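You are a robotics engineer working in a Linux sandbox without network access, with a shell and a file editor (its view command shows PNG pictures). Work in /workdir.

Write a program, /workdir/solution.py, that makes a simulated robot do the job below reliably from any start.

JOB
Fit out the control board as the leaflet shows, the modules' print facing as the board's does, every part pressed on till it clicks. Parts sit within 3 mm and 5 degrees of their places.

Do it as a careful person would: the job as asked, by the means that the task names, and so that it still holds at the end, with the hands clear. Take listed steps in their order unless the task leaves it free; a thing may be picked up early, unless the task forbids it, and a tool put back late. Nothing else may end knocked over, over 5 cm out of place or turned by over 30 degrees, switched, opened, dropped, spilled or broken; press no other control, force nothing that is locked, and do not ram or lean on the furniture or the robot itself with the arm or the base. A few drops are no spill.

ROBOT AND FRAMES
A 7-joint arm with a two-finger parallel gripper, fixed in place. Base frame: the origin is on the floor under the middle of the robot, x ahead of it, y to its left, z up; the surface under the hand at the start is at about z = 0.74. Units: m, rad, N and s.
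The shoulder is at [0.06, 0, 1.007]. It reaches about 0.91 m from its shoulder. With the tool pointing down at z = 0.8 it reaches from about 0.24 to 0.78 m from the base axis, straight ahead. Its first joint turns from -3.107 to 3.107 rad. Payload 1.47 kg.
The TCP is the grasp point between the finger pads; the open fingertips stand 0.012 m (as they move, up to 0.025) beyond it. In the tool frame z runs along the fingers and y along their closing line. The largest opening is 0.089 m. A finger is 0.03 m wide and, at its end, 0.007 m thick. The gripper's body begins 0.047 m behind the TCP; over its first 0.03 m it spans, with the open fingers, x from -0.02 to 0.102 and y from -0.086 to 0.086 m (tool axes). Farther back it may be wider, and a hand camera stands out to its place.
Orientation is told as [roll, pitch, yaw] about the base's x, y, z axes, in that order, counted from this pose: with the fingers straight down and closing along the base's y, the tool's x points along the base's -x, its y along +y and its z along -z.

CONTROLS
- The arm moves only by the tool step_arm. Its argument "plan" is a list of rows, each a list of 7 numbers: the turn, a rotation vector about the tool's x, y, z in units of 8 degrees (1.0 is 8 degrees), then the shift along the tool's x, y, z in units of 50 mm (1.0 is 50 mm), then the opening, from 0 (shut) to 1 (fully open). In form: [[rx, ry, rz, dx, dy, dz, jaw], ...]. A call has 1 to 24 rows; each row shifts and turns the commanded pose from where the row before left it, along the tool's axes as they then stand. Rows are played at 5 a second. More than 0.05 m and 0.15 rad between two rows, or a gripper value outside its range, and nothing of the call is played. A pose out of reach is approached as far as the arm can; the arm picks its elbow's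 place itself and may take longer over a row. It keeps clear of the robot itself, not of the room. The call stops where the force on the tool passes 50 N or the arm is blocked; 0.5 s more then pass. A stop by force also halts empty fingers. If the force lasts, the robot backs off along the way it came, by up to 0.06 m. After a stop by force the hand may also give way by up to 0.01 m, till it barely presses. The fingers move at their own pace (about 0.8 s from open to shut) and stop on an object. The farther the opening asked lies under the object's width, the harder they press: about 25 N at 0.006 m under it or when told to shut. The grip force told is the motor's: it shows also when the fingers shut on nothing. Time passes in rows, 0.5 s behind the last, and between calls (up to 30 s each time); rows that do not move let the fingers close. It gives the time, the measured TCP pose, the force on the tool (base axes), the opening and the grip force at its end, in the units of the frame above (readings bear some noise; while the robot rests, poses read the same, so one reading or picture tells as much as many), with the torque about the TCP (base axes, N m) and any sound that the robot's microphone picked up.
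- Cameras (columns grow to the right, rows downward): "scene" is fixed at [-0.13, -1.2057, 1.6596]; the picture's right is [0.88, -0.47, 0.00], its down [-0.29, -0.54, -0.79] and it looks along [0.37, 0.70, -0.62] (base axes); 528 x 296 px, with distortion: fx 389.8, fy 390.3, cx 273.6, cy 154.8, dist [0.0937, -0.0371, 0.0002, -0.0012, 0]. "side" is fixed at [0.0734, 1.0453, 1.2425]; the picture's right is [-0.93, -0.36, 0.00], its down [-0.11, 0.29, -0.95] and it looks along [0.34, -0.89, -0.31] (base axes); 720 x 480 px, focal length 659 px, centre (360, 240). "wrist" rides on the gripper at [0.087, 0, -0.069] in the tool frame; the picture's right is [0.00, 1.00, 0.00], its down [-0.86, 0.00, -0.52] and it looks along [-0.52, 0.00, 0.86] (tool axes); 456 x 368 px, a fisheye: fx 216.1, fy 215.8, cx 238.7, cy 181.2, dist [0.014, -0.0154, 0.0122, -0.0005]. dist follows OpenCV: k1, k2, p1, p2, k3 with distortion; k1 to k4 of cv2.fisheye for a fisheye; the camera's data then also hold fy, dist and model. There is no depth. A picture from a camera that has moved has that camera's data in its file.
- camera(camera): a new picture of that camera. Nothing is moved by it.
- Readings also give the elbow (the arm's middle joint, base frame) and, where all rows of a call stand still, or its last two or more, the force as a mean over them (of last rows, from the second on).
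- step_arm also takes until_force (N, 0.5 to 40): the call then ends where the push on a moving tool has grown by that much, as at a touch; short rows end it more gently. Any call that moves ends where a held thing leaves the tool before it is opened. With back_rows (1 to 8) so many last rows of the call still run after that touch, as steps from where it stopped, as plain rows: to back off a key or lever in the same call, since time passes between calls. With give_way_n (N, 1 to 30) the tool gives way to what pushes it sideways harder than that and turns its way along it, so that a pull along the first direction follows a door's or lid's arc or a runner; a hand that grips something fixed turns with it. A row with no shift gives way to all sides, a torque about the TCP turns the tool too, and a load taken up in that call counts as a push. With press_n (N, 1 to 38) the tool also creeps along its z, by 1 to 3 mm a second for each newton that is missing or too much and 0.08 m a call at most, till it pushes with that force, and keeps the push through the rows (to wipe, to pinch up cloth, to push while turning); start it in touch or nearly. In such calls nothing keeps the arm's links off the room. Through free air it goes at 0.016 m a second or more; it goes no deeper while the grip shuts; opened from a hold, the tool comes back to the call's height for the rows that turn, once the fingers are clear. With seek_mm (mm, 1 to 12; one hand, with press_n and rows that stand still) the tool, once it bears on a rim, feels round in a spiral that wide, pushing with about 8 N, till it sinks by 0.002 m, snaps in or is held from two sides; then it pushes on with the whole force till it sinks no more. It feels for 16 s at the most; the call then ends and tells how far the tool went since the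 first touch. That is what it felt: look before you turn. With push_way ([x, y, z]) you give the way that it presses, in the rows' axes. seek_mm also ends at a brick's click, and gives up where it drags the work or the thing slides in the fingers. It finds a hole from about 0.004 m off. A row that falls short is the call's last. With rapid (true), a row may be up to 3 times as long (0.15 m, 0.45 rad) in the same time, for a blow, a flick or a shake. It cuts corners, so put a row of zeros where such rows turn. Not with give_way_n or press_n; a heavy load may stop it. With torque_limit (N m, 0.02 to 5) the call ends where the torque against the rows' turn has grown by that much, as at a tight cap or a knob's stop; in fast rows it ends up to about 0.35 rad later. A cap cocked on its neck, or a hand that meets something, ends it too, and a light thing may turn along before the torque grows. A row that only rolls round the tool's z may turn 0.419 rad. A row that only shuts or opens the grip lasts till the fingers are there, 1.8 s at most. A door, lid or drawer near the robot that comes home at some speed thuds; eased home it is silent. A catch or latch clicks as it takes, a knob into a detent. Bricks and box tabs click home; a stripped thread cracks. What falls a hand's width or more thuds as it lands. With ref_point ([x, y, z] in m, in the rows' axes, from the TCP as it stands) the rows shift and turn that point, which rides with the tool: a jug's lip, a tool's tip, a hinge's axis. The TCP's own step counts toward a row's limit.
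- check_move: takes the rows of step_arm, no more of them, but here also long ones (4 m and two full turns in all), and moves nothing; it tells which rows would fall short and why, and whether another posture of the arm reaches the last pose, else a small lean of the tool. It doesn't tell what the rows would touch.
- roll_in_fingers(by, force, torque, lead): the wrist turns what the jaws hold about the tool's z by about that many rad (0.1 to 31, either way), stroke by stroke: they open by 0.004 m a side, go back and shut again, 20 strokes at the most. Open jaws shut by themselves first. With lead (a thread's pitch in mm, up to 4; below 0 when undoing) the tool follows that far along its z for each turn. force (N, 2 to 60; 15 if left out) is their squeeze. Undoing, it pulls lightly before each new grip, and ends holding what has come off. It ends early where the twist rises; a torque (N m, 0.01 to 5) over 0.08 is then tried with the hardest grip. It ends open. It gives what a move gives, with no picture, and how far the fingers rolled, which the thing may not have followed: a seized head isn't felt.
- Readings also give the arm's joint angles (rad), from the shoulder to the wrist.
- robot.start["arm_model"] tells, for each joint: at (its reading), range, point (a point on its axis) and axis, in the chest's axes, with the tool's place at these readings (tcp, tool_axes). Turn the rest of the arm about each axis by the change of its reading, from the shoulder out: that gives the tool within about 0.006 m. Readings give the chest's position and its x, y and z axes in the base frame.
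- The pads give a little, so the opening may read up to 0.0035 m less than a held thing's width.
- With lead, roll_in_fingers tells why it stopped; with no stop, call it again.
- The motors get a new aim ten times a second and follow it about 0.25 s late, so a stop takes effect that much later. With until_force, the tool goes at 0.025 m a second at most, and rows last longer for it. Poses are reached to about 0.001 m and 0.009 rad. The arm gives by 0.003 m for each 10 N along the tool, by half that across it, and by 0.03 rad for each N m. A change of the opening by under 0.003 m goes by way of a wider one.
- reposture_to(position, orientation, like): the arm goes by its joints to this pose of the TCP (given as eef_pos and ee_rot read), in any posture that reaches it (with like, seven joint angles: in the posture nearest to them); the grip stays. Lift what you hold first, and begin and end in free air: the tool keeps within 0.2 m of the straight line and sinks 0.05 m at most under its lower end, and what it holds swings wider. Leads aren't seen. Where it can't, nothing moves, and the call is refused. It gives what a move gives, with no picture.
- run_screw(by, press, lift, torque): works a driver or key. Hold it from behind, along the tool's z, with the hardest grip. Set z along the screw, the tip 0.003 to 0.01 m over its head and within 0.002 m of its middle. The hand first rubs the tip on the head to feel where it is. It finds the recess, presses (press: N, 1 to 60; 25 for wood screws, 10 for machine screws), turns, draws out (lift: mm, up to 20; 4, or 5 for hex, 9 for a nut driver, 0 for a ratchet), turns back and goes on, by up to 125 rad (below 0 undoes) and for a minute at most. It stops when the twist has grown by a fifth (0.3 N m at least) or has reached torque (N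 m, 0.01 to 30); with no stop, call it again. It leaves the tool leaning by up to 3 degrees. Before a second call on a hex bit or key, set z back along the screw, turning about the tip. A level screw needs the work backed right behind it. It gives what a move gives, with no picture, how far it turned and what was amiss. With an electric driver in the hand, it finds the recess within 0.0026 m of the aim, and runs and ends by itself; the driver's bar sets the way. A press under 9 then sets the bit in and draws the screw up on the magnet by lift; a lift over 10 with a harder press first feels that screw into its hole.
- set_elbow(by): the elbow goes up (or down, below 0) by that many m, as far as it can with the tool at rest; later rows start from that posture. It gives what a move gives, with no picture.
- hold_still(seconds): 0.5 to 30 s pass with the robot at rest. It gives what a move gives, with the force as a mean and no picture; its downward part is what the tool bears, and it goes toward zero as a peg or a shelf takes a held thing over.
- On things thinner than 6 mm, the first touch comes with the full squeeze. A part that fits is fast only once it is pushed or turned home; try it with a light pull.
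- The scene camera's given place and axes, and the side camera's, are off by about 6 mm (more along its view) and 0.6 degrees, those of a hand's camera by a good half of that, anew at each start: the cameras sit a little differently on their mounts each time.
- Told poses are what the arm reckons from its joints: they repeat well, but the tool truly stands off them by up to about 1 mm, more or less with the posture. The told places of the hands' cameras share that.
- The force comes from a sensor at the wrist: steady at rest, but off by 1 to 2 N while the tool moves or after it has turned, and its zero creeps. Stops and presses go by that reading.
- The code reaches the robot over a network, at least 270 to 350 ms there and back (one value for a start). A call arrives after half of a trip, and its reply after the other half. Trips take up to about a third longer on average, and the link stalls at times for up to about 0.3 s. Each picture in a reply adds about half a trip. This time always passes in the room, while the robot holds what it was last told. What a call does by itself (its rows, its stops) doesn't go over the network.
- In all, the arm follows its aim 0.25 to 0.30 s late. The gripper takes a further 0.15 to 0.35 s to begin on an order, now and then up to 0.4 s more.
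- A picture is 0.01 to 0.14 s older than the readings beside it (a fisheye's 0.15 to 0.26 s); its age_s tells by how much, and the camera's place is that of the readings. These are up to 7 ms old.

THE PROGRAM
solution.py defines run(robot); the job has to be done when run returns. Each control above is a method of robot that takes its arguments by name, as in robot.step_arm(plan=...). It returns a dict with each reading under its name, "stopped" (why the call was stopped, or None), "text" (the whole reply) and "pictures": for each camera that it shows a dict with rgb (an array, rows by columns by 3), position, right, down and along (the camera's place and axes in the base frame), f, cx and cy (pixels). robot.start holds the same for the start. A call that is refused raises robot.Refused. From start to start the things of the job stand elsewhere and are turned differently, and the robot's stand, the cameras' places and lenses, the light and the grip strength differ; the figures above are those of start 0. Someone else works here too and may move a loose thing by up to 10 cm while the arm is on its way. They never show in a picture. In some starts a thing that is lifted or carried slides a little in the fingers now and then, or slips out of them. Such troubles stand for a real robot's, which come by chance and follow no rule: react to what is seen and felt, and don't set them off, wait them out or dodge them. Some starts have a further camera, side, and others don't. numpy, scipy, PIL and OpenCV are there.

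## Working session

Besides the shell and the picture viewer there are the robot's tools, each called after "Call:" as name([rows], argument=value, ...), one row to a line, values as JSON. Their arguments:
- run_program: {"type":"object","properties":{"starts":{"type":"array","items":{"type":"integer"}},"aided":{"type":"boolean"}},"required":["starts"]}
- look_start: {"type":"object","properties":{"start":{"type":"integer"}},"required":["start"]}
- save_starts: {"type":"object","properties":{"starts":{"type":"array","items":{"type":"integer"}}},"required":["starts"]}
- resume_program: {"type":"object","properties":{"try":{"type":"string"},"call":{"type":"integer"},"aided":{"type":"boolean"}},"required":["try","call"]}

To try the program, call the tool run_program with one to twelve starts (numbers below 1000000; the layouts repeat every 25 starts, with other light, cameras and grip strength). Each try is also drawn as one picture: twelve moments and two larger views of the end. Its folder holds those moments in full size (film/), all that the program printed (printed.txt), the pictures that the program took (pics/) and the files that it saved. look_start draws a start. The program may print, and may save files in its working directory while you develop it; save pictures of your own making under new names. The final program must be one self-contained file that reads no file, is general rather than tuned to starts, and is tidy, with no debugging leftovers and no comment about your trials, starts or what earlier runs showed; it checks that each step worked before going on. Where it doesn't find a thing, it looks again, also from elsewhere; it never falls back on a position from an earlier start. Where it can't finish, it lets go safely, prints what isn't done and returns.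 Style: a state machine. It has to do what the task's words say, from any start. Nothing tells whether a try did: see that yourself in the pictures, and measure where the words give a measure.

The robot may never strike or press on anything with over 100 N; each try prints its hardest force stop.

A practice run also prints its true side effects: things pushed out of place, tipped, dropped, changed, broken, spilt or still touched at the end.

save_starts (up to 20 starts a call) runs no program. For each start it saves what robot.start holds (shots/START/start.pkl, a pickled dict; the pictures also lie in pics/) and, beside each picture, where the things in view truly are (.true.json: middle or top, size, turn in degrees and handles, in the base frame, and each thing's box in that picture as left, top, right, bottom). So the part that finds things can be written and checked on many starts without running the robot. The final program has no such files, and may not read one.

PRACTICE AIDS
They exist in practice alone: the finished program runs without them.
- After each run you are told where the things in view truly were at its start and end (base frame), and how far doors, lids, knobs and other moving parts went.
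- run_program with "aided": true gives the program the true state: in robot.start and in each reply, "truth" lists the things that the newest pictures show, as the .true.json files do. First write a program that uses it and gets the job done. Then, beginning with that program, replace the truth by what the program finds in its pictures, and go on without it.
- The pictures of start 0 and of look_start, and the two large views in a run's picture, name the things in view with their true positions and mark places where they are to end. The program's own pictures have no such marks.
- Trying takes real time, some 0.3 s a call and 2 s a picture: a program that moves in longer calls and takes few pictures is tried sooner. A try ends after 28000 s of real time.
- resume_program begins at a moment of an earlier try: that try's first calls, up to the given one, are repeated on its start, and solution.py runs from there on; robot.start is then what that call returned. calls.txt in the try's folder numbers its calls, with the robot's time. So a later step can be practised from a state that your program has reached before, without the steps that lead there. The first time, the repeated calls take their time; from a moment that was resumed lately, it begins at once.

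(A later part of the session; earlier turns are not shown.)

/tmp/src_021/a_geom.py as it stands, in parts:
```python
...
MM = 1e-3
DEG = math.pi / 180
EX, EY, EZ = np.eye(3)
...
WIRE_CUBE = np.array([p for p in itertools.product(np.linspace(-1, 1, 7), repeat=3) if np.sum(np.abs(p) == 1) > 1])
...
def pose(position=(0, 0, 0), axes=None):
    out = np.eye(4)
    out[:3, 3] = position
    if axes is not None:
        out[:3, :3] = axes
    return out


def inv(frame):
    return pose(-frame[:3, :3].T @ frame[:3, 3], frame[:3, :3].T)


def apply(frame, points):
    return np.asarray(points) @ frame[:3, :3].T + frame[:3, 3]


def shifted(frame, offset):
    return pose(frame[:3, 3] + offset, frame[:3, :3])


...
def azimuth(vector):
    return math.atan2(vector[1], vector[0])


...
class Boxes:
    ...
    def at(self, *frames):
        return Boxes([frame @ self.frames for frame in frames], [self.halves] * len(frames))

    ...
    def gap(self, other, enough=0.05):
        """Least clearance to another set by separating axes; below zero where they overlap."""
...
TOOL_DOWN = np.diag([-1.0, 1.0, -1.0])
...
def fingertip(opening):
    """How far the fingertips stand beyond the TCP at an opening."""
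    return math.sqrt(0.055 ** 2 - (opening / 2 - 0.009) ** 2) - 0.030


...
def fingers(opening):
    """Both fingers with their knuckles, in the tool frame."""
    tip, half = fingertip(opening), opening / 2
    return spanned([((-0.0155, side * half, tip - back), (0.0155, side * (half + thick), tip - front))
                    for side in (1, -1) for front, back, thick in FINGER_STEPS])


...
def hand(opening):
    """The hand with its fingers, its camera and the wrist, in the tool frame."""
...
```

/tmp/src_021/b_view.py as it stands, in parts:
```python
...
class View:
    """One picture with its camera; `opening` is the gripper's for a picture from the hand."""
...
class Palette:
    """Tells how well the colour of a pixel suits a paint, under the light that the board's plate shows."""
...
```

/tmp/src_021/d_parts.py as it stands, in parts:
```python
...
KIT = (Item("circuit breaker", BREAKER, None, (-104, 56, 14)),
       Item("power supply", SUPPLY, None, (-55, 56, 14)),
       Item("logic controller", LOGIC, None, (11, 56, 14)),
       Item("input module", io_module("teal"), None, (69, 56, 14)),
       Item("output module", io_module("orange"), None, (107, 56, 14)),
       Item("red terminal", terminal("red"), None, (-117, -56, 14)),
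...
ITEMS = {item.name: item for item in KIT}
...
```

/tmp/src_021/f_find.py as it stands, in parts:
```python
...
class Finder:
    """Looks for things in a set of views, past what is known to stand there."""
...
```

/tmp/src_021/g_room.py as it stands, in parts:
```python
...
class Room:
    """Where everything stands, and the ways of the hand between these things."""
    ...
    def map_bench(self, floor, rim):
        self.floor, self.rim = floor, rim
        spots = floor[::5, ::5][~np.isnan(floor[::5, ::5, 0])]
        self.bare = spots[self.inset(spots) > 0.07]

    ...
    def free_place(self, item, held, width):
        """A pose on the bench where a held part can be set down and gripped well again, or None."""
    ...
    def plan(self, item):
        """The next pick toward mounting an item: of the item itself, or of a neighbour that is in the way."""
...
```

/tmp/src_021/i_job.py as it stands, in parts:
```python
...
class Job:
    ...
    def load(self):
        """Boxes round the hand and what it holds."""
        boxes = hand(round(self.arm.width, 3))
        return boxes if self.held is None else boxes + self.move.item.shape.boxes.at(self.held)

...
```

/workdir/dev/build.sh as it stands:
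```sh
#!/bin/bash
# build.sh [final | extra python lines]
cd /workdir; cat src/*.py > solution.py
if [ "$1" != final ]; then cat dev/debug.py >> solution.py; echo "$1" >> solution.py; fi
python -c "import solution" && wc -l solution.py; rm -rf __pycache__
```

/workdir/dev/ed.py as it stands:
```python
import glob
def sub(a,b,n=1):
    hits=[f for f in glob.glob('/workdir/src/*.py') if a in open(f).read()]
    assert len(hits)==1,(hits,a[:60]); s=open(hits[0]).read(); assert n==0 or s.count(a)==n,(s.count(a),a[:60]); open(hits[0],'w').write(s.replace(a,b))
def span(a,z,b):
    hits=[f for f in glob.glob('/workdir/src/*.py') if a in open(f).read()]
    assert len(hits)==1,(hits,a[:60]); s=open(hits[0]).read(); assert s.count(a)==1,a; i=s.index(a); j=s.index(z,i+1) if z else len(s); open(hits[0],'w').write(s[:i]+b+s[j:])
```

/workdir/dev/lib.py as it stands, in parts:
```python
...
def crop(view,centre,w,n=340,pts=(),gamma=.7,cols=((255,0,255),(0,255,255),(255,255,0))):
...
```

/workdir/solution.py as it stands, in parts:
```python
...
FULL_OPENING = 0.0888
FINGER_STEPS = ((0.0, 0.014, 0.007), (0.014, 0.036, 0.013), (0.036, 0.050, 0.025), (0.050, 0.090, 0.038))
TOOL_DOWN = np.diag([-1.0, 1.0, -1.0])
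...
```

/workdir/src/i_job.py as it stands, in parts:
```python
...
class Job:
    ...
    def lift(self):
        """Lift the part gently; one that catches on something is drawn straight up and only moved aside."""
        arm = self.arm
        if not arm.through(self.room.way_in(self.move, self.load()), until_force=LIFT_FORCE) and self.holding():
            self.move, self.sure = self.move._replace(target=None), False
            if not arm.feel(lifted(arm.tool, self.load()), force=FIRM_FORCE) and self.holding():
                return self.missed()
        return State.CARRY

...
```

View /tmp/a.png

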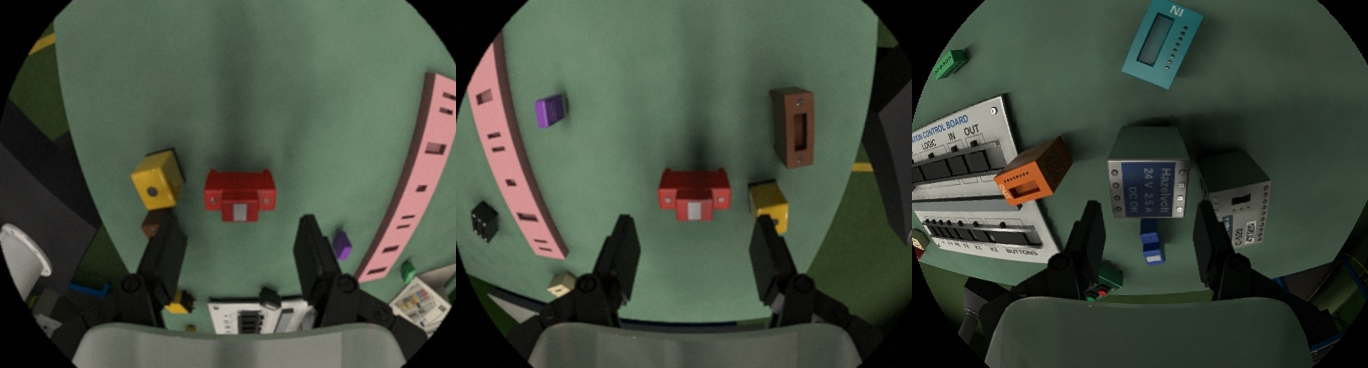

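```bash
cd /workdir/dev; export OMP_NUM_THREADS=1; python - <<'EOF'
exec(open('/workdir/dev/lib.py').read())
ims=[]
for run,ks in (('021_start702',(193,219)),('021_start731',(53,))):
    R,S=pickle.load(open(f'/workdir/runs/{run}/calls.pkl','rb'))
    for k in ks:
        s=S[max(j for j in S if j<k)]; mv=s['move']; o=R[k][2]
        T=pose(o['eef_pos'],Rotation.from_euler('xyz',o['ee_rot']).as_matrix()@TOOL_DOWN)
        nxt=next(j for j in range(k,k+20) if R[j][0]=='camera')
        for n,f in s['loose'].items():
            B=ITEMS[n].shape.boxes.at(f); g=[hand(mv[4]).at(shifted(T,-d*MM*EZ)).gap(B)/MM for d in (0,2,4,6,8)]
            if min(g)<12:
                c=apply(f,ITEMS[n].shape.middle); tt=[min(R[j][2]['truth'],key=lambda t:np.linalg.norm(c-t.get('centre',9))) for j in (k-1,nxt)]
                P=apply(inv(T),apply(f,ITEMS[n].shape.edges[0])); P=P[abs(P[:,0])<.0155]
                print(run,k,n,np.array(g),[((np.array(t['centre'])-c)/MM,round(t['yaw']-azimuth(f[:3,0])/DEG)) for t in tt],'outside pad',(abs(P[:,1]).min()-mv[4]/2)/MM,'above tip',(fingertip(mv[4])-P[:,2].min())/MM)
    v=View(R[k-1][2]['pictures']['wrist'],mv[4],s['C']); F=fingers(mv[4]).at(v.tool)
    pts=np.concatenate([apply(fr,WIRE_CUBE*h) for fr,h in zip(F.frames,F.halves)])
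    for sd in (1,-1): ims.append(crop(v,apply(v.tool,[0,sd*(mv[4]/2+.006),0]),.07,n=400,pts=[pts],gamma=.45))
cv2.imwrite('/tmp/a.png',np.hstack(ims)[...,::-1])
EOF
```

```text
021_start702 193 red terminal [5.69 5.69 5.69 5.69 5.69] [(array([ 0.92, -0.12,  0.45]), 0), (array([ 0.92, -0.12,  0.45]), 0)] outside pad -32.6184002745942 above tip 10.723579742369981
021_start702 193 relay K1 [ 4.01  4.01  2.33  0.33 -1.67] [(array([ 0.52,  0.42, -0.35]), 0), (array([ 0.52,  0.42, -0.35]), 0)] outside pad 10.601615852126017 above tip 8.065226951131155
021_start702 219 relay K1 [ 3.52  3.52  2.34  0.34 -1.66] [(array([ 0.52,  0.42, -0.35]), 0), (array([-0.48,  0.42, -0.35]), 0)] outside pad 9.973543936254575 above tip 8.025451908347748
021_start702 219 red terminal [6.39 6.38 6.38 6.37 6.36] [(array([ 0.59, -0.11,  0.45]), 0), (array([ 0.59, -0.11,  0.45]), 0)] outside pad -32.99334469920731 above tip 10.894668558577624
021_start731 53 logic controller [6.69 4.69 2.69 1.13 1.13] [(array([0.69, 0.59, 0.5 ]), 0), (array([0.69, 0.59, 0.5 ]), 0)] outside pad 13.591674385752341 above tip 7.375025236691306
021_start731 53 power supply [2.25 2.25 2.25 2.25 2.25] [(array([-0.19,  0.42,  0.45]), 1), (array([-0.19,  0.42,  0.45]), 1)] outside pad -27.690996107271747 above tip 18.41339486617343
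```

View /tmp/a.png

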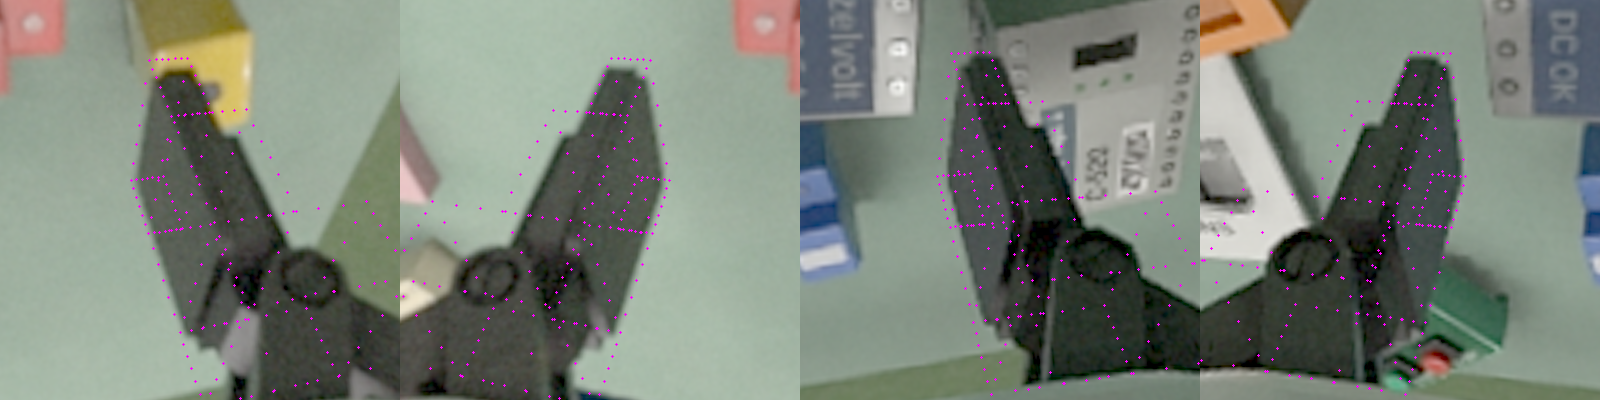

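```bash
cd /workdir/dev; export OMP_NUM_THREADS=1; cat > t_wedge.py <<'EOF'
exec(open('/workdir/dev/lib.py').read())
import re
D=np.array([p for p in itertools.product(np.linspace(-1,1,41),repeat=3) if np.sum(np.abs(p)==1)>1]); out=[]
for f in sorted(glob.glob('/workdir/runs/01[4-9]*/calls.pkl')+glob.glob('/workdir/runs/021*/calls.pkl')):
    R,S=pickle.load(open(f,'rb'))
    for m in re.finditer(r'#(\d+) \S+ APPROACH',open(f.replace('calls.pkl','log.txt')).read()):
        j=int(m[1]); s=S[j]; mv=s['move']; cams=[k for k in range(j+1,min(j+12,len(R)-1)) if R[k][0]=='camera']
        if len(cams)<2 or cams[1]!=cams[0]+2 or 'until_force' not in R[cams[1]+1][1]: continue
        o=R[cams[1]+1][2]; T=pose(o['eef_pos'],Rotation.from_euler('xyz',o['ee_rot']).as_matrix()@TOOL_DOWN)
        for n,fr in s['loose'].items():
            if n==mv[0] or np.linalg.norm(fr[:3,3]-T[:3,3])>.15: continue
            B=ITEMS[n].shape.boxes.at(inv(T)@fr); P=np.concatenate([apply(a,D*h) for a,h in zip(B.frames,B.halves)]); P=P[abs(P[:,0])<.014]
            y=(abs(P[:,1])-mv[4]/2)/MM; z=(fingertip(mv[4])-P[:,2])/MM; k=z>0
            if k.any():
                i=np.argmin(np.where(k,y-.45*z,99)); out.append((round(y[i]-.45*z[i]-7,1),y[i].round(1),z[i].round(1),(P[i,0]/MM).round(),bool(o['stopped']),f.split('/')[-2],j,n))
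    del R,S
for o in sorted(out)[:32]: print(*o)
EOF
python t_wedge.py
```

```text
-40.2 -32.4 1.8 -13.0 False 017_start7 474 output module
-4.3 16.8 31.3 -3.0 False 021_start598 137 relay K1
-4.0 14.5 25.4 4.0 False 014_start6 52 logic controller
-3.7 17.6 31.8 -3.0 False 015_start23 233 relay K2
-3.2 14.6 23.9 -4.0 False 021_start731 71 logic controller
-3.2 18.2 32.1 13.0 False 021_start702 328 relay K1
-3.0 18.2 31.6 -14.0 False 019_start105 272 relay K1
-0.1 10.7 8.4 -13.0 False 017_start11 710 output plug
0.1 10.5 7.7 -2.0 True 021_start702 214 relay K1
0.2 10.4 7.2 1.0 False 019_start107 175 black relay base
0.3 11.2 8.8 -11.0 False 019_start111 155 input plug
0.6 11.0 7.7 2.0 True 021_start702 188 relay K1
1.3 11.6 7.3 0.0 False 017_start7 917 black relay base
2.0 23.0 31.0 14.0 False 014_start18 199 relay K2
2.1 23.5 31.8 14.0 False 014_start2 200 relay K1
2.3 13.2 8.5 2.0 True 014_start6 40 logic controller
3.8 14.1 7.3 2.0 True 021_start731 48 logic controller
3.8 30.2 43.1 3.0 False 018_start12 81 output module
4.6 21.0 20.9 14.0 False 018_start12 561 memory module
5.0 20.9 19.9 2.0 False 021_start545 231 black relay base
5.2 15.7 7.7 13.0 False 021_start571 680 fuse
5.3 20.3 17.8 -13.0 False 018_start12 224 black relay base
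5.9 26.0 29.0 5.0 False 018_start15 1085 relay K1
6.3 20.6 16.2 -14.0 False 019_start112 115 black relay base
6.7 22.5 19.6 14.0 False 019_start112 189 memory module
6.7 32.4 41.4 14.0 False 018_start16 352 output module
6.8 26.7 28.7 3.0 False 019_start115 323 relay K1
7.2 26.3 26.8 13.0 False 021_start653 31 relay K2
7.4 28.7 31.7 -13.0 False 019_start105 327 relay K1
7.7 21.8 15.8 14.0 False 019_start107 234 cream relay base
7.7 23.7 19.8 -4.0 False 021_start624 189 memory module
7.8 23.8 20.0 14.0 False 021_start519 198 fuse base
```

```bash
cd /workdir/dev; export OMP_NUM_THREADS=1; cat > t_p2.py <<'EOF'
exec(open('/workdir/dev/lib.py').read())
from multiprocessing import Pool
def one(f):
    global FINGER_STEPS
    R,S=pickle.load(open(f,'rb')); s=next(S[k] for k in sorted(S) if len(S[k]['loose'])==18); res=[]
    V=[View(c[2]['pictures']['wrist'],.0888,s['C']) for c in R[:36] if c[0]=='camera'][:15]; del R
    bench=Finder(V,Palette(*s['pal'])).bench()
    for FINGER_STEPS in (((0.0, 0.014, 0.007), (0.014, 0.036, 0.013), (0.036, 0.050, 0.025), (0.050, 0.090, 0.038)),((0.0, 0.007, 0.007), (0.007, 0.036, 0.014), (0.036, 0.050, 0.025), (0.050, 0.090, 0.038))):
        fingers.cache_clear(); hand.cache_clear()
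        r=Room(); r.board,r.strip,r.leaflet=s['board'],s['strip'],s['leaflet']; r.loose={ITEMS[n]:v for n,v in s['loose'].items()}; r.map_bench(*bench); out=''
        for it in KIT:
            for k in range(8):
                m=r.plan(it)
                if m is None: out+='!'; break
                if m.target is not None: out+='.'; break
                p=r.free_place(m.item,inv(m.tool)@r.loose[m.item],m.width)
                if p is None: out+='?'; break
                r.loose[m.item]=p; out+='r' if m.item==it else 'n'
            r.loose.pop(it); r.mounted.append(it)
        res.append(out)
    return f.split('/')[-2],res
if __name__=='__main__':
    runs={int(f.split('start')[1].split('/')[0])%25:f for f in sorted(glob.glob('/workdir/runs/01[2-9]*/calls.pkl')+glob.glob('/workdir/runs/021*/calls.pkl'))}
    for n,r in Pool(2).map(one,list(runs.values()),1): print(n,r[0],'same' if r[0]==r[1] else r[1])
EOF
time python t_p2.py
```

```text
021_start676 r.r................. same
021_start760 ..........r......r.. same
012_start14 ...r.....r......r.... same
014_start42 .......r..........rr. same
019_start113 .r...r......r.r..rr..... same
014_start18 .r..r.......r.r.r..r.... same
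021_start519 .r.r.r...r........r...rr. same
021_start702 .r.....r..........rr.. same
021_start731 ..r.r.........r.rr.r.r... same
014_start8 .r..r.....r.......r.r.. same
021_start571 ........r.....rr....r. same
021_start598 ...r...r...r.......r.. same
021_start624 ..r........r........ same
021_start279 r.r..r..r...........r.. same
019_start111 ..r.........r......r. same
019_start105 .r..r.r..r.......r..r... same
019_start107 ..r......r....r...r..r. same
019_start109 ....r.....r......r... same
019_start112 ................r.r. same
019_start115 .r.....r.......r..... same
019_start116 r.r................. same
021_start545 ..r..r..........r...r. same
019_start122 ..r.r...r...........r. same
019_start25 ....r..r...r......... same
021_start653 ..r...r.r.........r... same
real	1m39.479s
user	2m57.633s
sys	0m1.112s
```

```bash
cd /workdir/dev; cat > e.py <<'EOF'
from ed import *
sub('FINGER_STEPS = ((0.0, 0.014, 0.007), (0.014, 0.036, 0.013),','# A finger in steps from its tip back: where each begins and ends, and its thickness.\nFINGER_STEPS = ((0.0, 0.007, 0.007), (0.007, 0.036, 0.014),')
EOF
python e.py; cd ..; dev/build.sh final; awk 'length>120{print FNR": "length}' solution.py; grep -n "#" solution.py | grep -v -- "-----"; grep -n -i "debug\|trial\|open(\|pickle\|truth" solution.py; cp -r src /tmp/src_022; md5sum solution.py
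```

```text
1814 solution.py
156:# A finger in steps from its tip back: where each begins and ends, and its thickness.
1379:# Places for the hand's camera: x and y in the board's frame, and its turn from facing outward in degrees.
5a0442c22b7c7f8c98b7d1c5d3a82550  solution.py
```

Call:
run_program(starts=[1000,1027,1055,1082,1109,1136,1162,1188,1215,1241,1272,1281], aided=false)

```text
start 1000: the program ran to its end; ended at 1000 s after 424 calls; force stops 0; side effects: none; picture: runs/022_start1000/film.png
truly, at the start (base frame, m): circuit breaker middle [0.639, -0.307, 0.775], turned -122.0 degrees; power supply middle [0.446, -0.469, 0.776], turned 97.0 degrees; logic controller middle [0.331, -0.526, 0.771], turned 148.0 degrees; input module middle [0.429, -0.543, 0.769], turned 165.0 degrees; output module middle [0.599, -0.486, 0.769], turned 2.0 degrees; terminal block middle [0.333, 0.246, 0.762], turned 33.0 degrees; terminal block middle [0.359, -0.733, 0.762], turned 8.0 degrees; terminal block middle [0.281, -0.29, 0.762], turned 54.0 degrees; fuse base middle [0.416, 0.217, 0.756], turned -23.0 degrees; relay base middle [0.282, -0.113, 0.754], turned -47.0 degrees; relay base middle [0.515, 0.288, 0.754], turned 164.0 degrees; button board middle [0.299, -0.213, 0.76], turned 7.0 degrees; terminal plug middle [0.745, 0.138, 0.752], turned 173.0 degrees; terminal plug middle [0.642, -0.204, 0.752], turned -86.0 degrees; memory module middle [0.496, 0.117, 0.755], turned 135.0 degrees; relay middle [0.708, 0.072, 0.76], turned 154.0 degrees
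truly, at the end (base frame, m): circuit breaker middle [0.506, -0.147, 0.789], turned -90.0 degrees; power supply middle [0.506, -0.196, 0.79], turned -90.0 degrees; logic controller middle [0.506, -0.262, 0.785], turned -90.0 degrees; input module middle [0.506, -0.32, 0.783], turned -90.0 degrees; output module middle [0.506, -0.358, 0.783], turned -90.0 degrees; terminal block middle [0.394, -0.133, 0.776], turned -90.0 degrees; terminal block middle [0.394, -0.159, 0.776], turned -90.0 degrees; terminal block middle [0.394, -0.185, 0.776], turned -90.0 degrees; fuse base middle [0.394, -0.212, 0.77], turned -90.0 degrees; relay base middle [0.394, -0.247, 0.768], turned -90.0 degrees; relay base middle [0.394, -0.287, 0.768], turned -90.0 degrees; button board middle [0.394, -0.344, 0.774], turned -90.0 degrees; terminal plug middle [0.506, -0.362, 0.817], turned -90.0 degrees; terminal plug middle [0.507, -0.325, 0.817], turned -90.0 degrees; memory module middle [0.507, -0.284, 0.824], turned -90.0 degrees; relay middle [0.394, -0.247, 0.795], turned -89.0 degrees
All 18 parts have clicked home.

start 1027: the program ran to its end; ended at 1200 s after 500 calls; force stops 0; side effects: none; picture: runs/022_start1027/film.png
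truly, at the start (base frame, m): circuit breaker middle [0.22, 0.498, 0.775], turned -65.0 degrees; power supply middle [0.853, -0.204, 0.776], turned 5.0 degrees; logic controller middle [0.763, 0.129, 0.771], turned 27.0 degrees; input module middle [0.638, -0.173, 0.769], turned -148.0 degrees; output module middle [0.7, -0.019, 0.769], turned 102.0 degrees; terminal block middle [0.233, 0.377, 0.762], turned -45.0 degrees; terminal block middle [0.86, -0.119, 0.762], turned -121.0 degrees; terminal block middle [0.402, 0.069, 0.762], turned 28.0 degrees; fuse base middle [0.22, 0.295, 0.756], turned -124.0 degrees; relay base middle [0.396, 0.62, 0.754], turned -175.0 degrees; relay base middle [0.247, 0.638, 0.754], turned -14.0 degrees; button board middle [0.522, -0.034, 0.76], turned 143.0 degrees; terminal plug middle [0.53, 0.446, 0.752], turned -113.0 degrees; terminal plug middle [0.643, 0.322, 0.752], turned -36.0 degrees; memory module middle [0.352, 0.401, 0.755], turned -140.0 degrees; relay middle [0.183, 0.348, 0.76], turned -124.0 degrees
truly, at the end (base frame, m): circuit breaker middle [0.497, 0.29, 0.789], turned -45.0 degrees; power supply middle [0.531, 0.255, 0.79], turned -45.0 degrees; logic controller middle [0.578, 0.208, 0.785], turned -45.0 degrees; input module middle [0.619, 0.167, 0.783], turned -45.0 degrees; output module middle [0.646, 0.14, 0.783], turned -45.0 degrees; terminal block middle [0.408, 0.22, 0.776], turned -45.0 degrees; terminal block middle [0.426, 0.202, 0.776], turned -45.0 degrees; terminal block middle [0.445, 0.183, 0.776], turned -45.0 degrees; fuse base middle [0.464, 0.164, 0.77], turned -45.0 degrees; relay base middle [0.488, 0.14, 0.768], turned -45.0 degrees; relay base middle [0.516, 0.112, 0.768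], turned -45.0 degrees; button board middle [0.557, 0.071, 0.774], turned -45.0 degrees; terminal plug middle [0.649, 0.138, 0.817], turned -45.0 degrees; terminal plug middle [0.622, 0.165, 0.817], turned -45.0 degrees; memory module middle [0.595, 0.192, 0.824], turned -45.0 degrees; relay middle [0.488, 0.139, 0.795], turned -45.0 degrees
All 18 parts have clicked home.

start 1055: the program ran to its end; ended at 1831 s after 767 calls; force stops 0; side effects: none; picture: runs/022_start1055/film.png
truly, at the start (base frame, m): circuit breaker middle [0.631, -0.288, 0.775], turned -70.0 degrees; power supply middle [0.496, -0.713, 0.776], turned 128.0 degrees; logic controller middle [0.3, -0.39, 0.771], turned 108.0 degrees; input module middle [0.56, -0.633, 0.769], turned 121.0 degrees; output module middle [0.525, -0.565, 0.769], turned 89.0 degrees; terminal block middle [0.407, 0.184, 0.762], turned 125.0 degrees; terminal block middle [0.414, -0.758, 0.762], turned -43.0 degrees; terminal block middle [0.468, 0.036, 0.762], turned 112.0 degrees; fuse base middle [0.292, 0.152, 0.756], turned -109.0 degrees; relay base middle [0.653, 0.029, 0.754], turned -96.0 degrees; relay base middle [0.381, -0.023, 0.754], turned 107.0 degrees; button board middle [0.315, -0.605, 0.76], turned -47.0 degrees; terminal plug middle [0.493, -0.029, 0.752], turned 93.0 degrees; terminal plug middle [0.316, -0.077, 0.752], turned -103.0 degrees; memory module middle [0.465, 0.217, 0.755], turned -180.0 degrees; relay middle [0.317, -0.025, 0.76], turned -92.0 degrees
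truly, at the end (base frame, m): circuit breaker middle [0.506, -0.197, 0.789], turned -90.0 degrees; power supply middle [0.506, -0.246, 0.79], turned -90.0 degrees; logic controller middle [0.506, -0.312, 0.785], turned -90.0 degrees; input module middle [0.506, -0.37, 0.783], turned -90.0 degrees; output module middle [0.506, -0.408, 0.783], turned -90.0 degrees; terminal block middle [0.394, -0.183, 0.776], turned -90.0 degrees; terminal block middle [0.394, -0.209, 0.776], turned -90.0 degrees; terminal block middle [0.394, -0.235, 0.776], turned -90.0 degrees; fuse base middle [0.394, -0.262, 0.77], turned -90.0 degrees; relay base middle [0.394, -0.296, 0.768], turned -90.0 degrees; relay base middle [0.394, -0.337, 0.768], turned -90.0 degrees; button board middle [0.394, -0.394, 0.774], turned -90.0 degrees; terminal plug middle [0.506, -0.373, 0.817], turned 90.0 degrees; terminal plug middle [0.506, -0.411, 0.817], turned -90.0 degrees; memory module middle [0.507, -0.334, 0.824], turned -89.0 degrees; relay middle [0.394, -0.296, 0.795], turned -90.0 degrees
All 18 parts have clicked home.

start 1082: the program ran to its end; ended at 1117 s after 470 calls; force stops 0; side effects: none; picture: runs/022_start1082/film.png
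truly, at the start (base frame, m): circuit breaker middle [0.487, 0.452, 0.775], turned 120.0 degrees; power supply middle [0.626, 0.067, 0.776], turned 130.0 degrees; logic controller middle [0.798, 0.153, 0.771], turned 131.0 degrees; input module middle [0.442, 0.048, 0.769], turned 131.0 degrees; output module middle [0.701, 0.039, 0.769], turned 53.0 degrees; terminal block middle [0.098, 0.523, 0.762], turned -62.0 degrees; terminal block middle [0.714, -0.159, 0.762], turned -125.0 degrees; terminal block middle [0.168, 0.428, 0.762], turned -129.0 degrees; fuse base middle [0.428, 0.652, 0.756], turned -80.0 degrees; relay base middle [0.204, 0.369, 0.754], turned 151.0 degrees; relay base middle [0.193, 0.285, 0.754], turned 32.0 degrees; button board middle [0.549, -0.056, 0.76], turned -33.0 degrees; terminal plug middle [0.395, 0.701, 0.752], turned 2.0 degrees; terminal plug middle [0.332, 0.182, 0.752], turned -79.0 degrees; memory module middle [0.146, 0.515, 0.755], turned 124.0 degrees; relay middle [0.136, 0.709, 0.76], turned 168.0 degrees
truly, at the end (base frame, m): circuit breaker middle [0.426, 0.361, 0.789], turned -45.0 degrees; power supply middle [0.46, 0.326, 0.79], turned -45.0 degrees; logic controller middle [0.507, 0.279, 0.785], turned -45.0 degrees; input module middle [0.548, 0.238, 0.783], turned -45.0 degrees; output module middle [0.575, 0.211, 0.783], turned -45.0 degrees; terminal block middle [0.337, 0.291, 0.776], turned -45.0 degrees; terminal block middle [0.356, 0.272, 0.776], turned -45.0 degrees; terminal block middle [0.374, 0.254, 0.776], turned -45.0 degrees; fuse base middle [0.393, 0.235, 0.77], turned -45.0 degrees; relay base middle [0.417, 0.211, 0.768], turned -45.0 degrees; relay base middle [0.446, 0.182,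 0.768], turned -45.0 degrees; button board middle [0.486, 0.142, 0.774], turned -45.0 degrees; terminal plug middle [0.552, 0.236, 0.817], turned 135.0 degrees; terminal plug middle [0.578, 0.209, 0.817], turned -45.0 degrees; memory module middle [0.524, 0.264, 0.824], turned -46.0 degrees; relay middle [0.417, 0.212, 0.795], turned 135.0 degrees
All 18 parts have clicked home.

start 1109: the program ran to its end; ended at 960 s after 417 calls; force stops 0; side effects: none; picture: runs/022_start1109/film.png
truly, at the start (base frame, m): circuit breaker middle [0.338, 0.087, 0.775], turned 123.0 degrees; power supply middle [0.542, -0.22, 0.776], turned 119.0 degrees; logic controller middle [0.417, -0.339, 0.771], turned 17.0 degrees; input module middle [0.633, -0.309, 0.769], turned 177.0 degrees; output module middle [0.669, -0.48, 0.769], turned 174.0 degrees; terminal block middle [0.498, 0.303, 0.762], turned -44.0 degrees; terminal block middle [0.451, -0.452, 0.762], turned -59.0 degrees; terminal block middle [0.406, 0.314, 0.762], turned -72.0 degrees; fuse base middle [0.404, 0.412, 0.756], turned 89.0 degrees; relay base middle [0.74, 0.403, 0.754], turned -178.0 degrees; relay base middle [0.438, 0.204, 0.754], turned 98.0 degrees; button board middle [0.388, -0.255, 0.76], turned -91.0 degrees; terminal plug middle [0.335, 0.164, 0.752], turned 105.0 degrees; terminal plug middle [0.663, 0.066, 0.752], turned -16.0 degrees; memory module middle [0.672, 0.139, 0.755], turned -140.0 degrees; relay middle [0.67, 0.282, 0.76], turned 28.0 degrees
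truly, at the end (base frame, m): circuit breaker middle [0.556, 0.104, 0.789], turned -90.0 degrees; power supply middle [0.556, 0.055, 0.79], turned -90.0 degrees; logic controller middle [0.556, -0.011, 0.785], turned -90.0 degrees; input module middle [0.556, -0.069, 0.783], turned -90.0 degrees; output module middle [0.556, -0.107, 0.783], turned -90.0 degrees; terminal block middle [0.444, 0.117, 0.776], turned -90.0 degrees; terminal block middle [0.444, 0.091, 0.776], turned -90.0 degrees; terminal block middle [0.444, 0.065, 0.776], turned -91.0 degrees; fuse base middle [0.444, 0.038, 0.77], turned -91.0 degrees; relay base middle [0.444, 0.004, 0.768], turned -90.0 degrees; relay base middle [0.444, -0.037, 0.768], turned -90.0 degrees; button board middle [0.444, -0.093, 0.774], turned -90.0 degrees; terminal plug middle [0.556, -0.073, 0.817], turned 90.0 degrees; terminal plug middle [0.556, -0.111, 0.817], turned -90.0 degrees; memory module middle [0.557, -0.034, 0.824], turned -90.0 degrees; relay middle [0.445, -0.037, 0.795], turned -90.0 degrees
All 18 parts have clicked home.

start 1136: the program ran to its end; ended at 953 s after 404 calls; force stops 0; side effects: none; picture: runs/022_start1136/film.png
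truly, at the start (base frame, m): circuit breaker middle [0.369, 0.358, 0.775], turned 150.0 degrees; power supply middle [0.408, 0.123, 0.776], turned -16.0 degrees; logic controller middle [0.775, -0.063, 0.771], turned -93.0 degrees; input module middle [0.549, 0.003, 0.769], turned 63.0 degrees; output module middle [0.756, 0.082, 0.769], turned -47.0 degrees; terminal block middle [0.274, 0.437, 0.762], turned -32.0 degrees; terminal block middle [0.721, 0.146, 0.762], turned -25.0 degrees; terminal block middle [0.304, 0.247, 0.762], turned -90.0 degrees; fuse base middle [0.179, 0.366, 0.756], turned -66.0 degrees; relay base middle [0.285, 0.331, 0.754], turned -151.0 degrees; relay base middle [0.122, 0.472, 0.754], turned -50.0 degrees; button board middle [0.905, -0.024, 0.76], turned -106.0 degrees; terminal plug middle [0.323, 0.48, 0.752], turned 111.0 degrees; terminal plug middle [0.617, 0.419, 0.752], turned -5.0 degrees; memory module middle [0.404, 0.589, 0.755], turned 21.0 degrees; relay middle [0.413, 0.421, 0.76], turned -98.0 degrees
truly, at the end (base frame, m): circuit breaker middle [0.496, 0.361, 0.789], turned -45.0 degrees; power supply middle [0.531, 0.326, 0.79], turned -45.0 degrees; logic controller middle [0.578, 0.279, 0.785], turned -45.0 degrees; input module middle [0.618, 0.239, 0.783], turned -45.0 degrees; output module middle [0.646, 0.211, 0.783], turned -45.0 degrees; terminal block middle [0.408, 0.291, 0.776], turned -45.0 degrees; terminal block middle [0.426, 0.273, 0.776], turned -45.0 degrees; terminal block middle [0.445, 0.254, 0.776], turned -45.0 degrees; fuse base middle [0.464, 0.235, 0.77], turned -45.0 degrees; relay base middle [0.488, 0.21, 0.768], turned -45.0 degrees; relay base middle [0.516, 0.182,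 0.768], turned -45.0 degrees; button board middle [0.557, 0.142, 0.774], turned -45.0 degrees; terminal plug middle [0.621, 0.236, 0.817], turned -45.0 degrees; terminal plug middle [0.649, 0.209, 0.817], turned -45.0 degrees; memory module middle [0.595, 0.263, 0.824], turned -44.0 degrees; relay middle [0.517, 0.183, 0.795], turned -45.0 degrees
All 18 parts have clicked home.

start 1162: the program ran to its end; ended at 1068 s after 462 calls; force stops 0; side effects: none; picture: runs/022_start1162/film.png
truly, at the start (base frame, m): circuit breaker middle [0.683, -0.065, 0.775], turned 50.0 degrees; power supply middle [0.384, -0.215, 0.776], turned -71.0 degrees; logic controller middle [0.512, -0.292, 0.771], turned -80.0 degrees; input module middle [0.425, -0.366, 0.769], turned 140.0 degrees; output module middle [0.615, -0.309, 0.769], turned -178.0 degrees; terminal block middle [0.399, 0.43, 0.762], turned -140.0 degrees; terminal block middle [0.371, -0.051, 0.762], turned -8.0 degrees; terminal block middle [0.483, 0.216, 0.762], turned -164.0 degrees; fuse base middle [0.644, 0.099, 0.756], turned -24.0 degrees; relay base middle [0.421, 0.369, 0.754], turned 94.0 degrees; relay base middle [0.354, 0.136, 0.754], turned 11.0 degrees; button board middle [0.521, -0.44, 0.76], turned -141.0 degrees; terminal plug middle [0.357, 0.278, 0.752], turned 164.0 degrees; terminal plug middle [0.501, 0.325, 0.752], turned 137.0 degrees; memory module middle [0.367, 0.349, 0.755], turned 63.0 degrees; relay middle [0.799, 0.399, 0.76], turned 37.0 degrees
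truly, at the end (base frame, m): circuit breaker middle [0.556, 0.104, 0.789], turned -90.0 degrees; power supply middle [0.556, 0.055, 0.79], turned -90.0 degrees; logic controller middle [0.556, -0.011, 0.785], turned -90.0 degrees; input module middle [0.556, -0.069, 0.783], turned -90.0 degrees; output module middle [0.556, -0.108, 0.783], turned -90.0 degrees; terminal block middle [0.444, 0.117, 0.776], turned -91.0 degrees; terminal block middle [0.444, 0.091, 0.776], turned -90.0 degrees; terminal block middle [0.444, 0.065, 0.776], turned -91.0 degrees; fuse base middle [0.444, 0.038, 0.77], turned -90.0 degrees; relay base middle [0.444, 0.004, 0.768], turned -90.0 degrees; relay base middle [0.444, -0.036, 0.768], turned -90.0 degrees; button board middle [0.444, -0.093, 0.774], turned -90.0 degrees; terminal plug middle [0.556, -0.073, 0.817], turned 90.0 degrees; terminal plug middle [0.556, -0.111, 0.817], turned 90.0 degrees; memory module middle [0.557, -0.034, 0.824], turned 90.0 degrees; relay middle [0.444, 0.004, 0.795], turned 90.0 degrees
All 18 parts have clicked home.

start 1188: the program ran to its end; ended at 1102 s after 472 calls; force stops 0; side effects: none; picture: runs/022_start1188/film.png
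truly, at the start (base frame, m): circuit breaker middle [0.369, 0.262, 0.775], turned -9.0 degrees; power supply middle [0.848, -0.012, 0.776], turned 17.0 degrees; logic controller middle [0.539, -0.046, 0.771], turned -59.0 degrees; input module middle [0.664, -0.115, 0.769], turned 152.0 degrees; output module middle [0.796, 0.069, 0.769], turned -178.0 degrees; terminal block middle [0.253, 0.468, 0.762], turned -18.0 degrees; terminal block middle [0.664, -0.025, 0.762], turned -33.0 degrees; terminal block middle [0.234, 0.384, 0.762], turned -120.0 degrees; fuse base middle [0.344, 0.389, 0.756], turned -149.0 degrees; relay base middle [0.263, 0.286, 0.754], turned -84.0 degrees; relay base middle [0.544, 0.534, 0.754], turned -162.0 degrees; button board middle [0.782, -0.124, 0.76], turned -47.0 degrees; terminal plug middle [0.601, 0.299, 0.747], turned 41.0 degrees; terminal plug middle [0.435, 0.331, 0.752], turned -102.0 degrees; memory module middle [0.21, 0.312, 0.755], turned 162.0 degrees; relay middle [0.576, 0.399, 0.76], turned 100.0 degrees
truly, at the end (base frame, m): circuit breaker middle [0.532, 0.254, 0.789], turned -45.0 degrees; power supply middle [0.567, 0.22, 0.79], turned -45.0 degrees; logic controller middle [0.613, 0.173, 0.785], turned -45.0 degrees; input module middle [0.654, 0.132, 0.783], turned -45.0 degrees; output module middle [0.681, 0.105, 0.783], turned -45.0 degrees; terminal block middle [0.443, 0.185, 0.776], turned -45.0 degrees; terminal block middle [0.462, 0.166, 0.776], turned -45.0 degrees; terminal block middle [0.48, 0.148, 0.776], turned -45.0 degrees; fuse base middle [0.499, 0.129, 0.77], turned -45.0 degrees; relay base middle [0.524, 0.104, 0.768], turned -45.0 degrees; relay base middle [0.552, 0.076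, 0.768], turned -45.0 degrees; button board middle [0.592, 0.036, 0.774], turned -45.0 degrees; terminal plug middle [0.685, 0.102, 0.817], turned -46.0 degrees; terminal plug middle [0.658, 0.129, 0.817], turned -45.0 degrees; memory module middle [0.63, 0.157, 0.824], turned -45.0 degrees; relay middle [0.552, 0.076, 0.795], turned -45.0 degrees
All 18 parts have clicked home.

start 1215: the program ran to its end; ended at 900 s after 404 calls; force stops 0; side effects: none; picture: runs/022_start1215/film.png
truly, at the start (base frame, m): circuit breaker middle [0.479, 0.349, 0.775], turned 134.0 degrees; power supply middle [0.557, -0.601, 0.776], turned 179.0 degrees; logic controller middle [0.456, -0.486, 0.771], turned -131.0 degrees; input module middle [0.484, -0.32, 0.769], turned -73.0 degrees; output module middle [0.547, -0.423, 0.769], turned 159.0 degrees; terminal block middle [0.356, 0.099, 0.762], turned -111.0 degrees; terminal block middle [0.641, -0.49, 0.762], turned 122.0 degrees; terminal block middle [0.459, 0.27, 0.762], turned 32.0 degrees; fuse base middle [0.693, 0.228, 0.756], turned 77.0 degrees; relay base middle [0.657, 0.137, 0.754], turned -1.0 degrees; relay base middle [0.334, 0.301, 0.754], turned 45.0 degrees; button board middle [0.339, -0.253, 0.76], turned -108.0 degrees; terminal plug middle [0.483, 0.15, 0.752], turned 29.0 degrees; terminal plug middle [0.725, 0.289, 0.752], turned -51.0 degrees; memory module middle [0.538, 0.399, 0.755], turned 10.0 degrees; relay middle [0.54, 0.461, 0.76], turned -60.0 degrees
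truly, at the end (base frame, m): circuit breaker middle [0.556, 0.004, 0.789], turned -90.0 degrees; power supply middle [0.556, -0.046, 0.79], turned -90.0 degrees; logic controller middle [0.556, -0.111, 0.785], turned -90.0 degrees; input module middle [0.556, -0.17, 0.783], turned -90.0 degrees; output module middle [0.556, -0.208, 0.783], turned -90.0 degrees; terminal block middle [0.444, 0.017, 0.776], turned -90.0 degrees; terminal block middle [0.444, -0.009, 0.776], turned -90.0 degrees; terminal block middle [0.444, -0.035, 0.776], turned -90.0 degrees; fuse base middle [0.444, -0.062, 0.77], turned -90.0 degrees; relay base middle [0.444, -0.097, 0.768], turned -90.0 degrees; relay base middle [0.444, -0.137, 0.768], turned -90.0 degrees; button board middle [0.444, -0.194, 0.774], turned -90.0 degrees; terminal plug middle [0.557, -0.174, 0.817], turned 90.0 degrees; terminal plug middle [0.557, -0.212, 0.817], turned -90.0 degrees; memory module middle [0.557, -0.134, 0.824], turned 91.0 degrees; relay middle [0.444, -0.097, 0.795], turned 90.0 degrees
All 18 parts have clicked home.

start 1241: the program ran to its end; ended at 908 s after 384 calls; force stops 0; side effects: none; picture: runs/022_start1241/film.png
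truly, at the start (base frame, m): circuit breaker middle [0.476, 0.639, 0.775], turned -111.0 degrees; power supply middle [0.315, -0.041, 0.776], turned -176.0 degrees; logic controller middle [0.48, -0.091, 0.771], turned 179.0 degrees; input module middle [0.595, -0.186, 0.769], turned -140.0 degrees; output module middle [0.702, -0.177, 0.769], turned -55.0 degrees; terminal block middle [0.286, 0.387, 0.762], turned -120.0 degrees; terminal block middle [0.485, -0.23, 0.762], turned -139.0 degrees; terminal block middle [0.292, 0.485, 0.762], turned -104.0 degrees; fuse base middle [0.412, 0.329, 0.756], turned 87.0 degrees; relay base middle [0.456, 0.417, 0.754], turned -161.0 degrees; relay base middle [0.379, 0.486, 0.754], turned 70.0 degrees; button board middle [0.395, -0.168, 0.76], turned -92.0 degrees; terminal plug middle [0.51, 0.418, 0.752], turned -157.0 degrees; terminal plug middle [0.591, 0.309, 0.752], turned -2.0 degrees; memory module middle [0.6, 0.232, 0.755], turned -99.0 degrees; relay middle [0.617, 0.397, 0.76], turned -19.0 degrees
truly, at the end (base frame, m): circuit breaker middle [0.506, 0.255, 0.789], turned -90.0 degrees; power supply middle [0.506, 0.205, 0.79], turned -90.0 degrees; logic controller middle [0.506, 0.139, 0.785], turned -90.0 degrees; input module middle [0.506, 0.081, 0.783], turned -90.0 degrees; output module middle [0.506, 0.043, 0.783], turned -90.0 degrees; terminal block middle [0.394, 0.267, 0.776], turned -90.0 degrees; terminal block middle [0.394, 0.241, 0.776], turned -91.0 degrees; terminal block middle [0.394, 0.215, 0.776], turned -90.0 degrees; fuse base middle [0.394, 0.188, 0.77], turned -90.0 degrees; relay base middle [0.394, 0.155, 0.768], turned -90.0 degrees; relay base middle [0.394,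 0.115, 0.768], turned -90.0 degrees; button board middle [0.394, 0.057, 0.774], turned -90.0 degrees; terminal plug middle [0.507, 0.039, 0.817], turned -90.0 degrees; terminal plug middle [0.506, 0.077, 0.817], turned 88.0 degrees; memory module middle [0.507, 0.117, 0.824], turned -90.0 degrees; relay middle [0.395, 0.154, 0.795], turned 90.0 degrees
All 18 parts have clicked home.

start 1272: the program ran to its end; ended at 1035 s after 438 calls; force stops 0; side effects: none; picture: runs/022_start1272/film.png
truly, at the start (base frame, m): circuit breaker middle [0.192, 0.396, 0.775], turned 107.0 degrees; power supply middle [0.749, 0.137, 0.776], turned -50.0 degrees; logic controller middle [0.773, -0.208, 0.771], turned 143.0 degrees; input module middle [0.851, -0.126, 0.769], turned 117.0 degrees; output module middle [0.55, -0.024, 0.769], turned 155.0 degrees; terminal block middle [0.358, 0.146, 0.762], turned -82.0 degrees; terminal block middle [0.833, 0.018, 0.762], turned 86.0 degrees; terminal block middle [0.397, 0.074, 0.762], turned -130.0 degrees; fuse base middle [0.268, 0.34, 0.756], turned -87.0 degrees; relay base middle [0.101, 0.425, 0.754], turned -137.0 degrees; relay base middle [0.346, 0.393, 0.754], turned -86.0 degrees; button board middle [0.691, -0.022, 0.76], turned 116.0 degrees; terminal plug middle [0.173, 0.494, 0.752], turned -6.0 degrees; terminal plug middle [0.29, 0.174, 0.752], turned -68.0 degrees; memory module middle [0.256, 0.45, 0.755], turned -15.0 degrees; relay middle [0.441, 0.591, 0.76], turned 17.0 degrees
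truly, at the end (base frame, m): circuit breaker middle [0.461, 0.325, 0.789], turned -45.0 degrees; power supply middle [0.496, 0.291, 0.79], turned -45.0 degrees; logic controller middle [0.543, 0.243, 0.785], turned -45.0 degrees; input module middle [0.584, 0.202, 0.783], turned -45.0 degrees; output module middle [0.611, 0.176, 0.783], turned -45.0 degrees; terminal block middle [0.372, 0.255, 0.776], turned -45.0 degrees; terminal block middle [0.391, 0.237, 0.776], turned -45.0 degrees; terminal block middle [0.41, 0.218, 0.776], turned -45.0 degrees; fuse base middle [0.428, 0.199, 0.77], turned -45.0 degrees; relay base middle [0.453, 0.175, 0.768], turned -45.0 degrees; relay base middle [0.481, 0.147, 0.768], turned -45.0 degrees; button board middle [0.522, 0.106, 0.774], turned -45.0 degrees; terminal plug middle [0.614, 0.173, 0.817], turned -46.0 degrees; terminal plug middle [0.587, 0.2, 0.817], turned -45.0 degrees; memory module middle [0.56, 0.227, 0.824], turned -45.0 degrees; relay middle [0.482, 0.147, 0.795], turned 135.0 degrees
All 18 parts have clicked home.

start 1281: the program ran to its end; ended at 1818 s after 759 calls; force stops 0; side effects: none; picture: runs/022_start1281/film.png
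truly, at the start (base frame, m): circuit breaker middle [0.368, 0.427, 0.775], turned 122.0 degrees; power supply middle [0.764, 0.072, 0.776], turned -139.0 degrees; logic controller middle [0.785, -0.009, 0.771], turned 53.0 degrees; input module middle [0.837, 0.124, 0.769], turned 108.0 degrees; output module middle [0.694, 0.146, 0.769], turned -123.0 degrees; terminal block middle [0.221, 0.371, 0.762], turned 167.0 degrees; terminal block middle [0.689, 0.002, 0.762], turned 143.0 degrees; terminal block middle [0.293, 0.572, 0.762], turned -92.0 degrees; fuse base middle [0.498, 0.549, 0.756], turned 125.0 degrees; relay base middle [0.327, 0.482, 0.754], turned 160.0 degrees; relay base middle [0.298, 0.348, 0.754], turned -145.0 degrees; button board middle [0.564, 0.003, 0.76], turned -3.0 degrees; terminal plug middle [0.48, 0.45, 0.747], turned 139.0 degrees; terminal plug middle [0.719, 0.293, 0.752], turned -123.0 degrees; memory module middle [0.339, 0.732, 0.755], turned -65.0 degrees; relay middle [0.193, 0.499, 0.76], turned -123.0 degrees
truly, at the end (base frame, m): circuit breaker middle [0.496, 0.361, 0.789], turned -45.0 degrees; power supply middle [0.531, 0.326, 0.79], turned -45.0 degrees; logic controller middle [0.578, 0.279, 0.785], turned -45.0 degrees; input module middle [0.619, 0.238, 0.783], turned -45.0 degrees; output module middle [0.646, 0.211, 0.783], turned -45.0 degrees; terminal block middle [0.408, 0.291, 0.776], turned -45.0 degrees; terminal block middle [0.426, 0.272, 0.776], turned -45.0 degrees; terminal block middle [0.445, 0.254, 0.776], turned -45.0 degrees; fuse base middle [0.464, 0.235, 0.77], turned -45.0 degrees; relay base middle [0.488, 0.21, 0.768], turned -45.0 degrees; relay base middle [0.517, 0.182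, 0.768], turned -45.0 degrees; button board middle [0.557, 0.142, 0.775], turned -45.0 degrees; terminal plug middle [0.65, 0.208, 0.817], turned -44.0 degrees; terminal plug middle [0.622, 0.236, 0.817], turned -45.0 degrees; memory module middle [0.595, 0.263, 0.824], turned -45.0 degrees; relay middle [0.517, 0.183, 0.795], turned -45.0 degrees
All 18 parts have clicked home.
```

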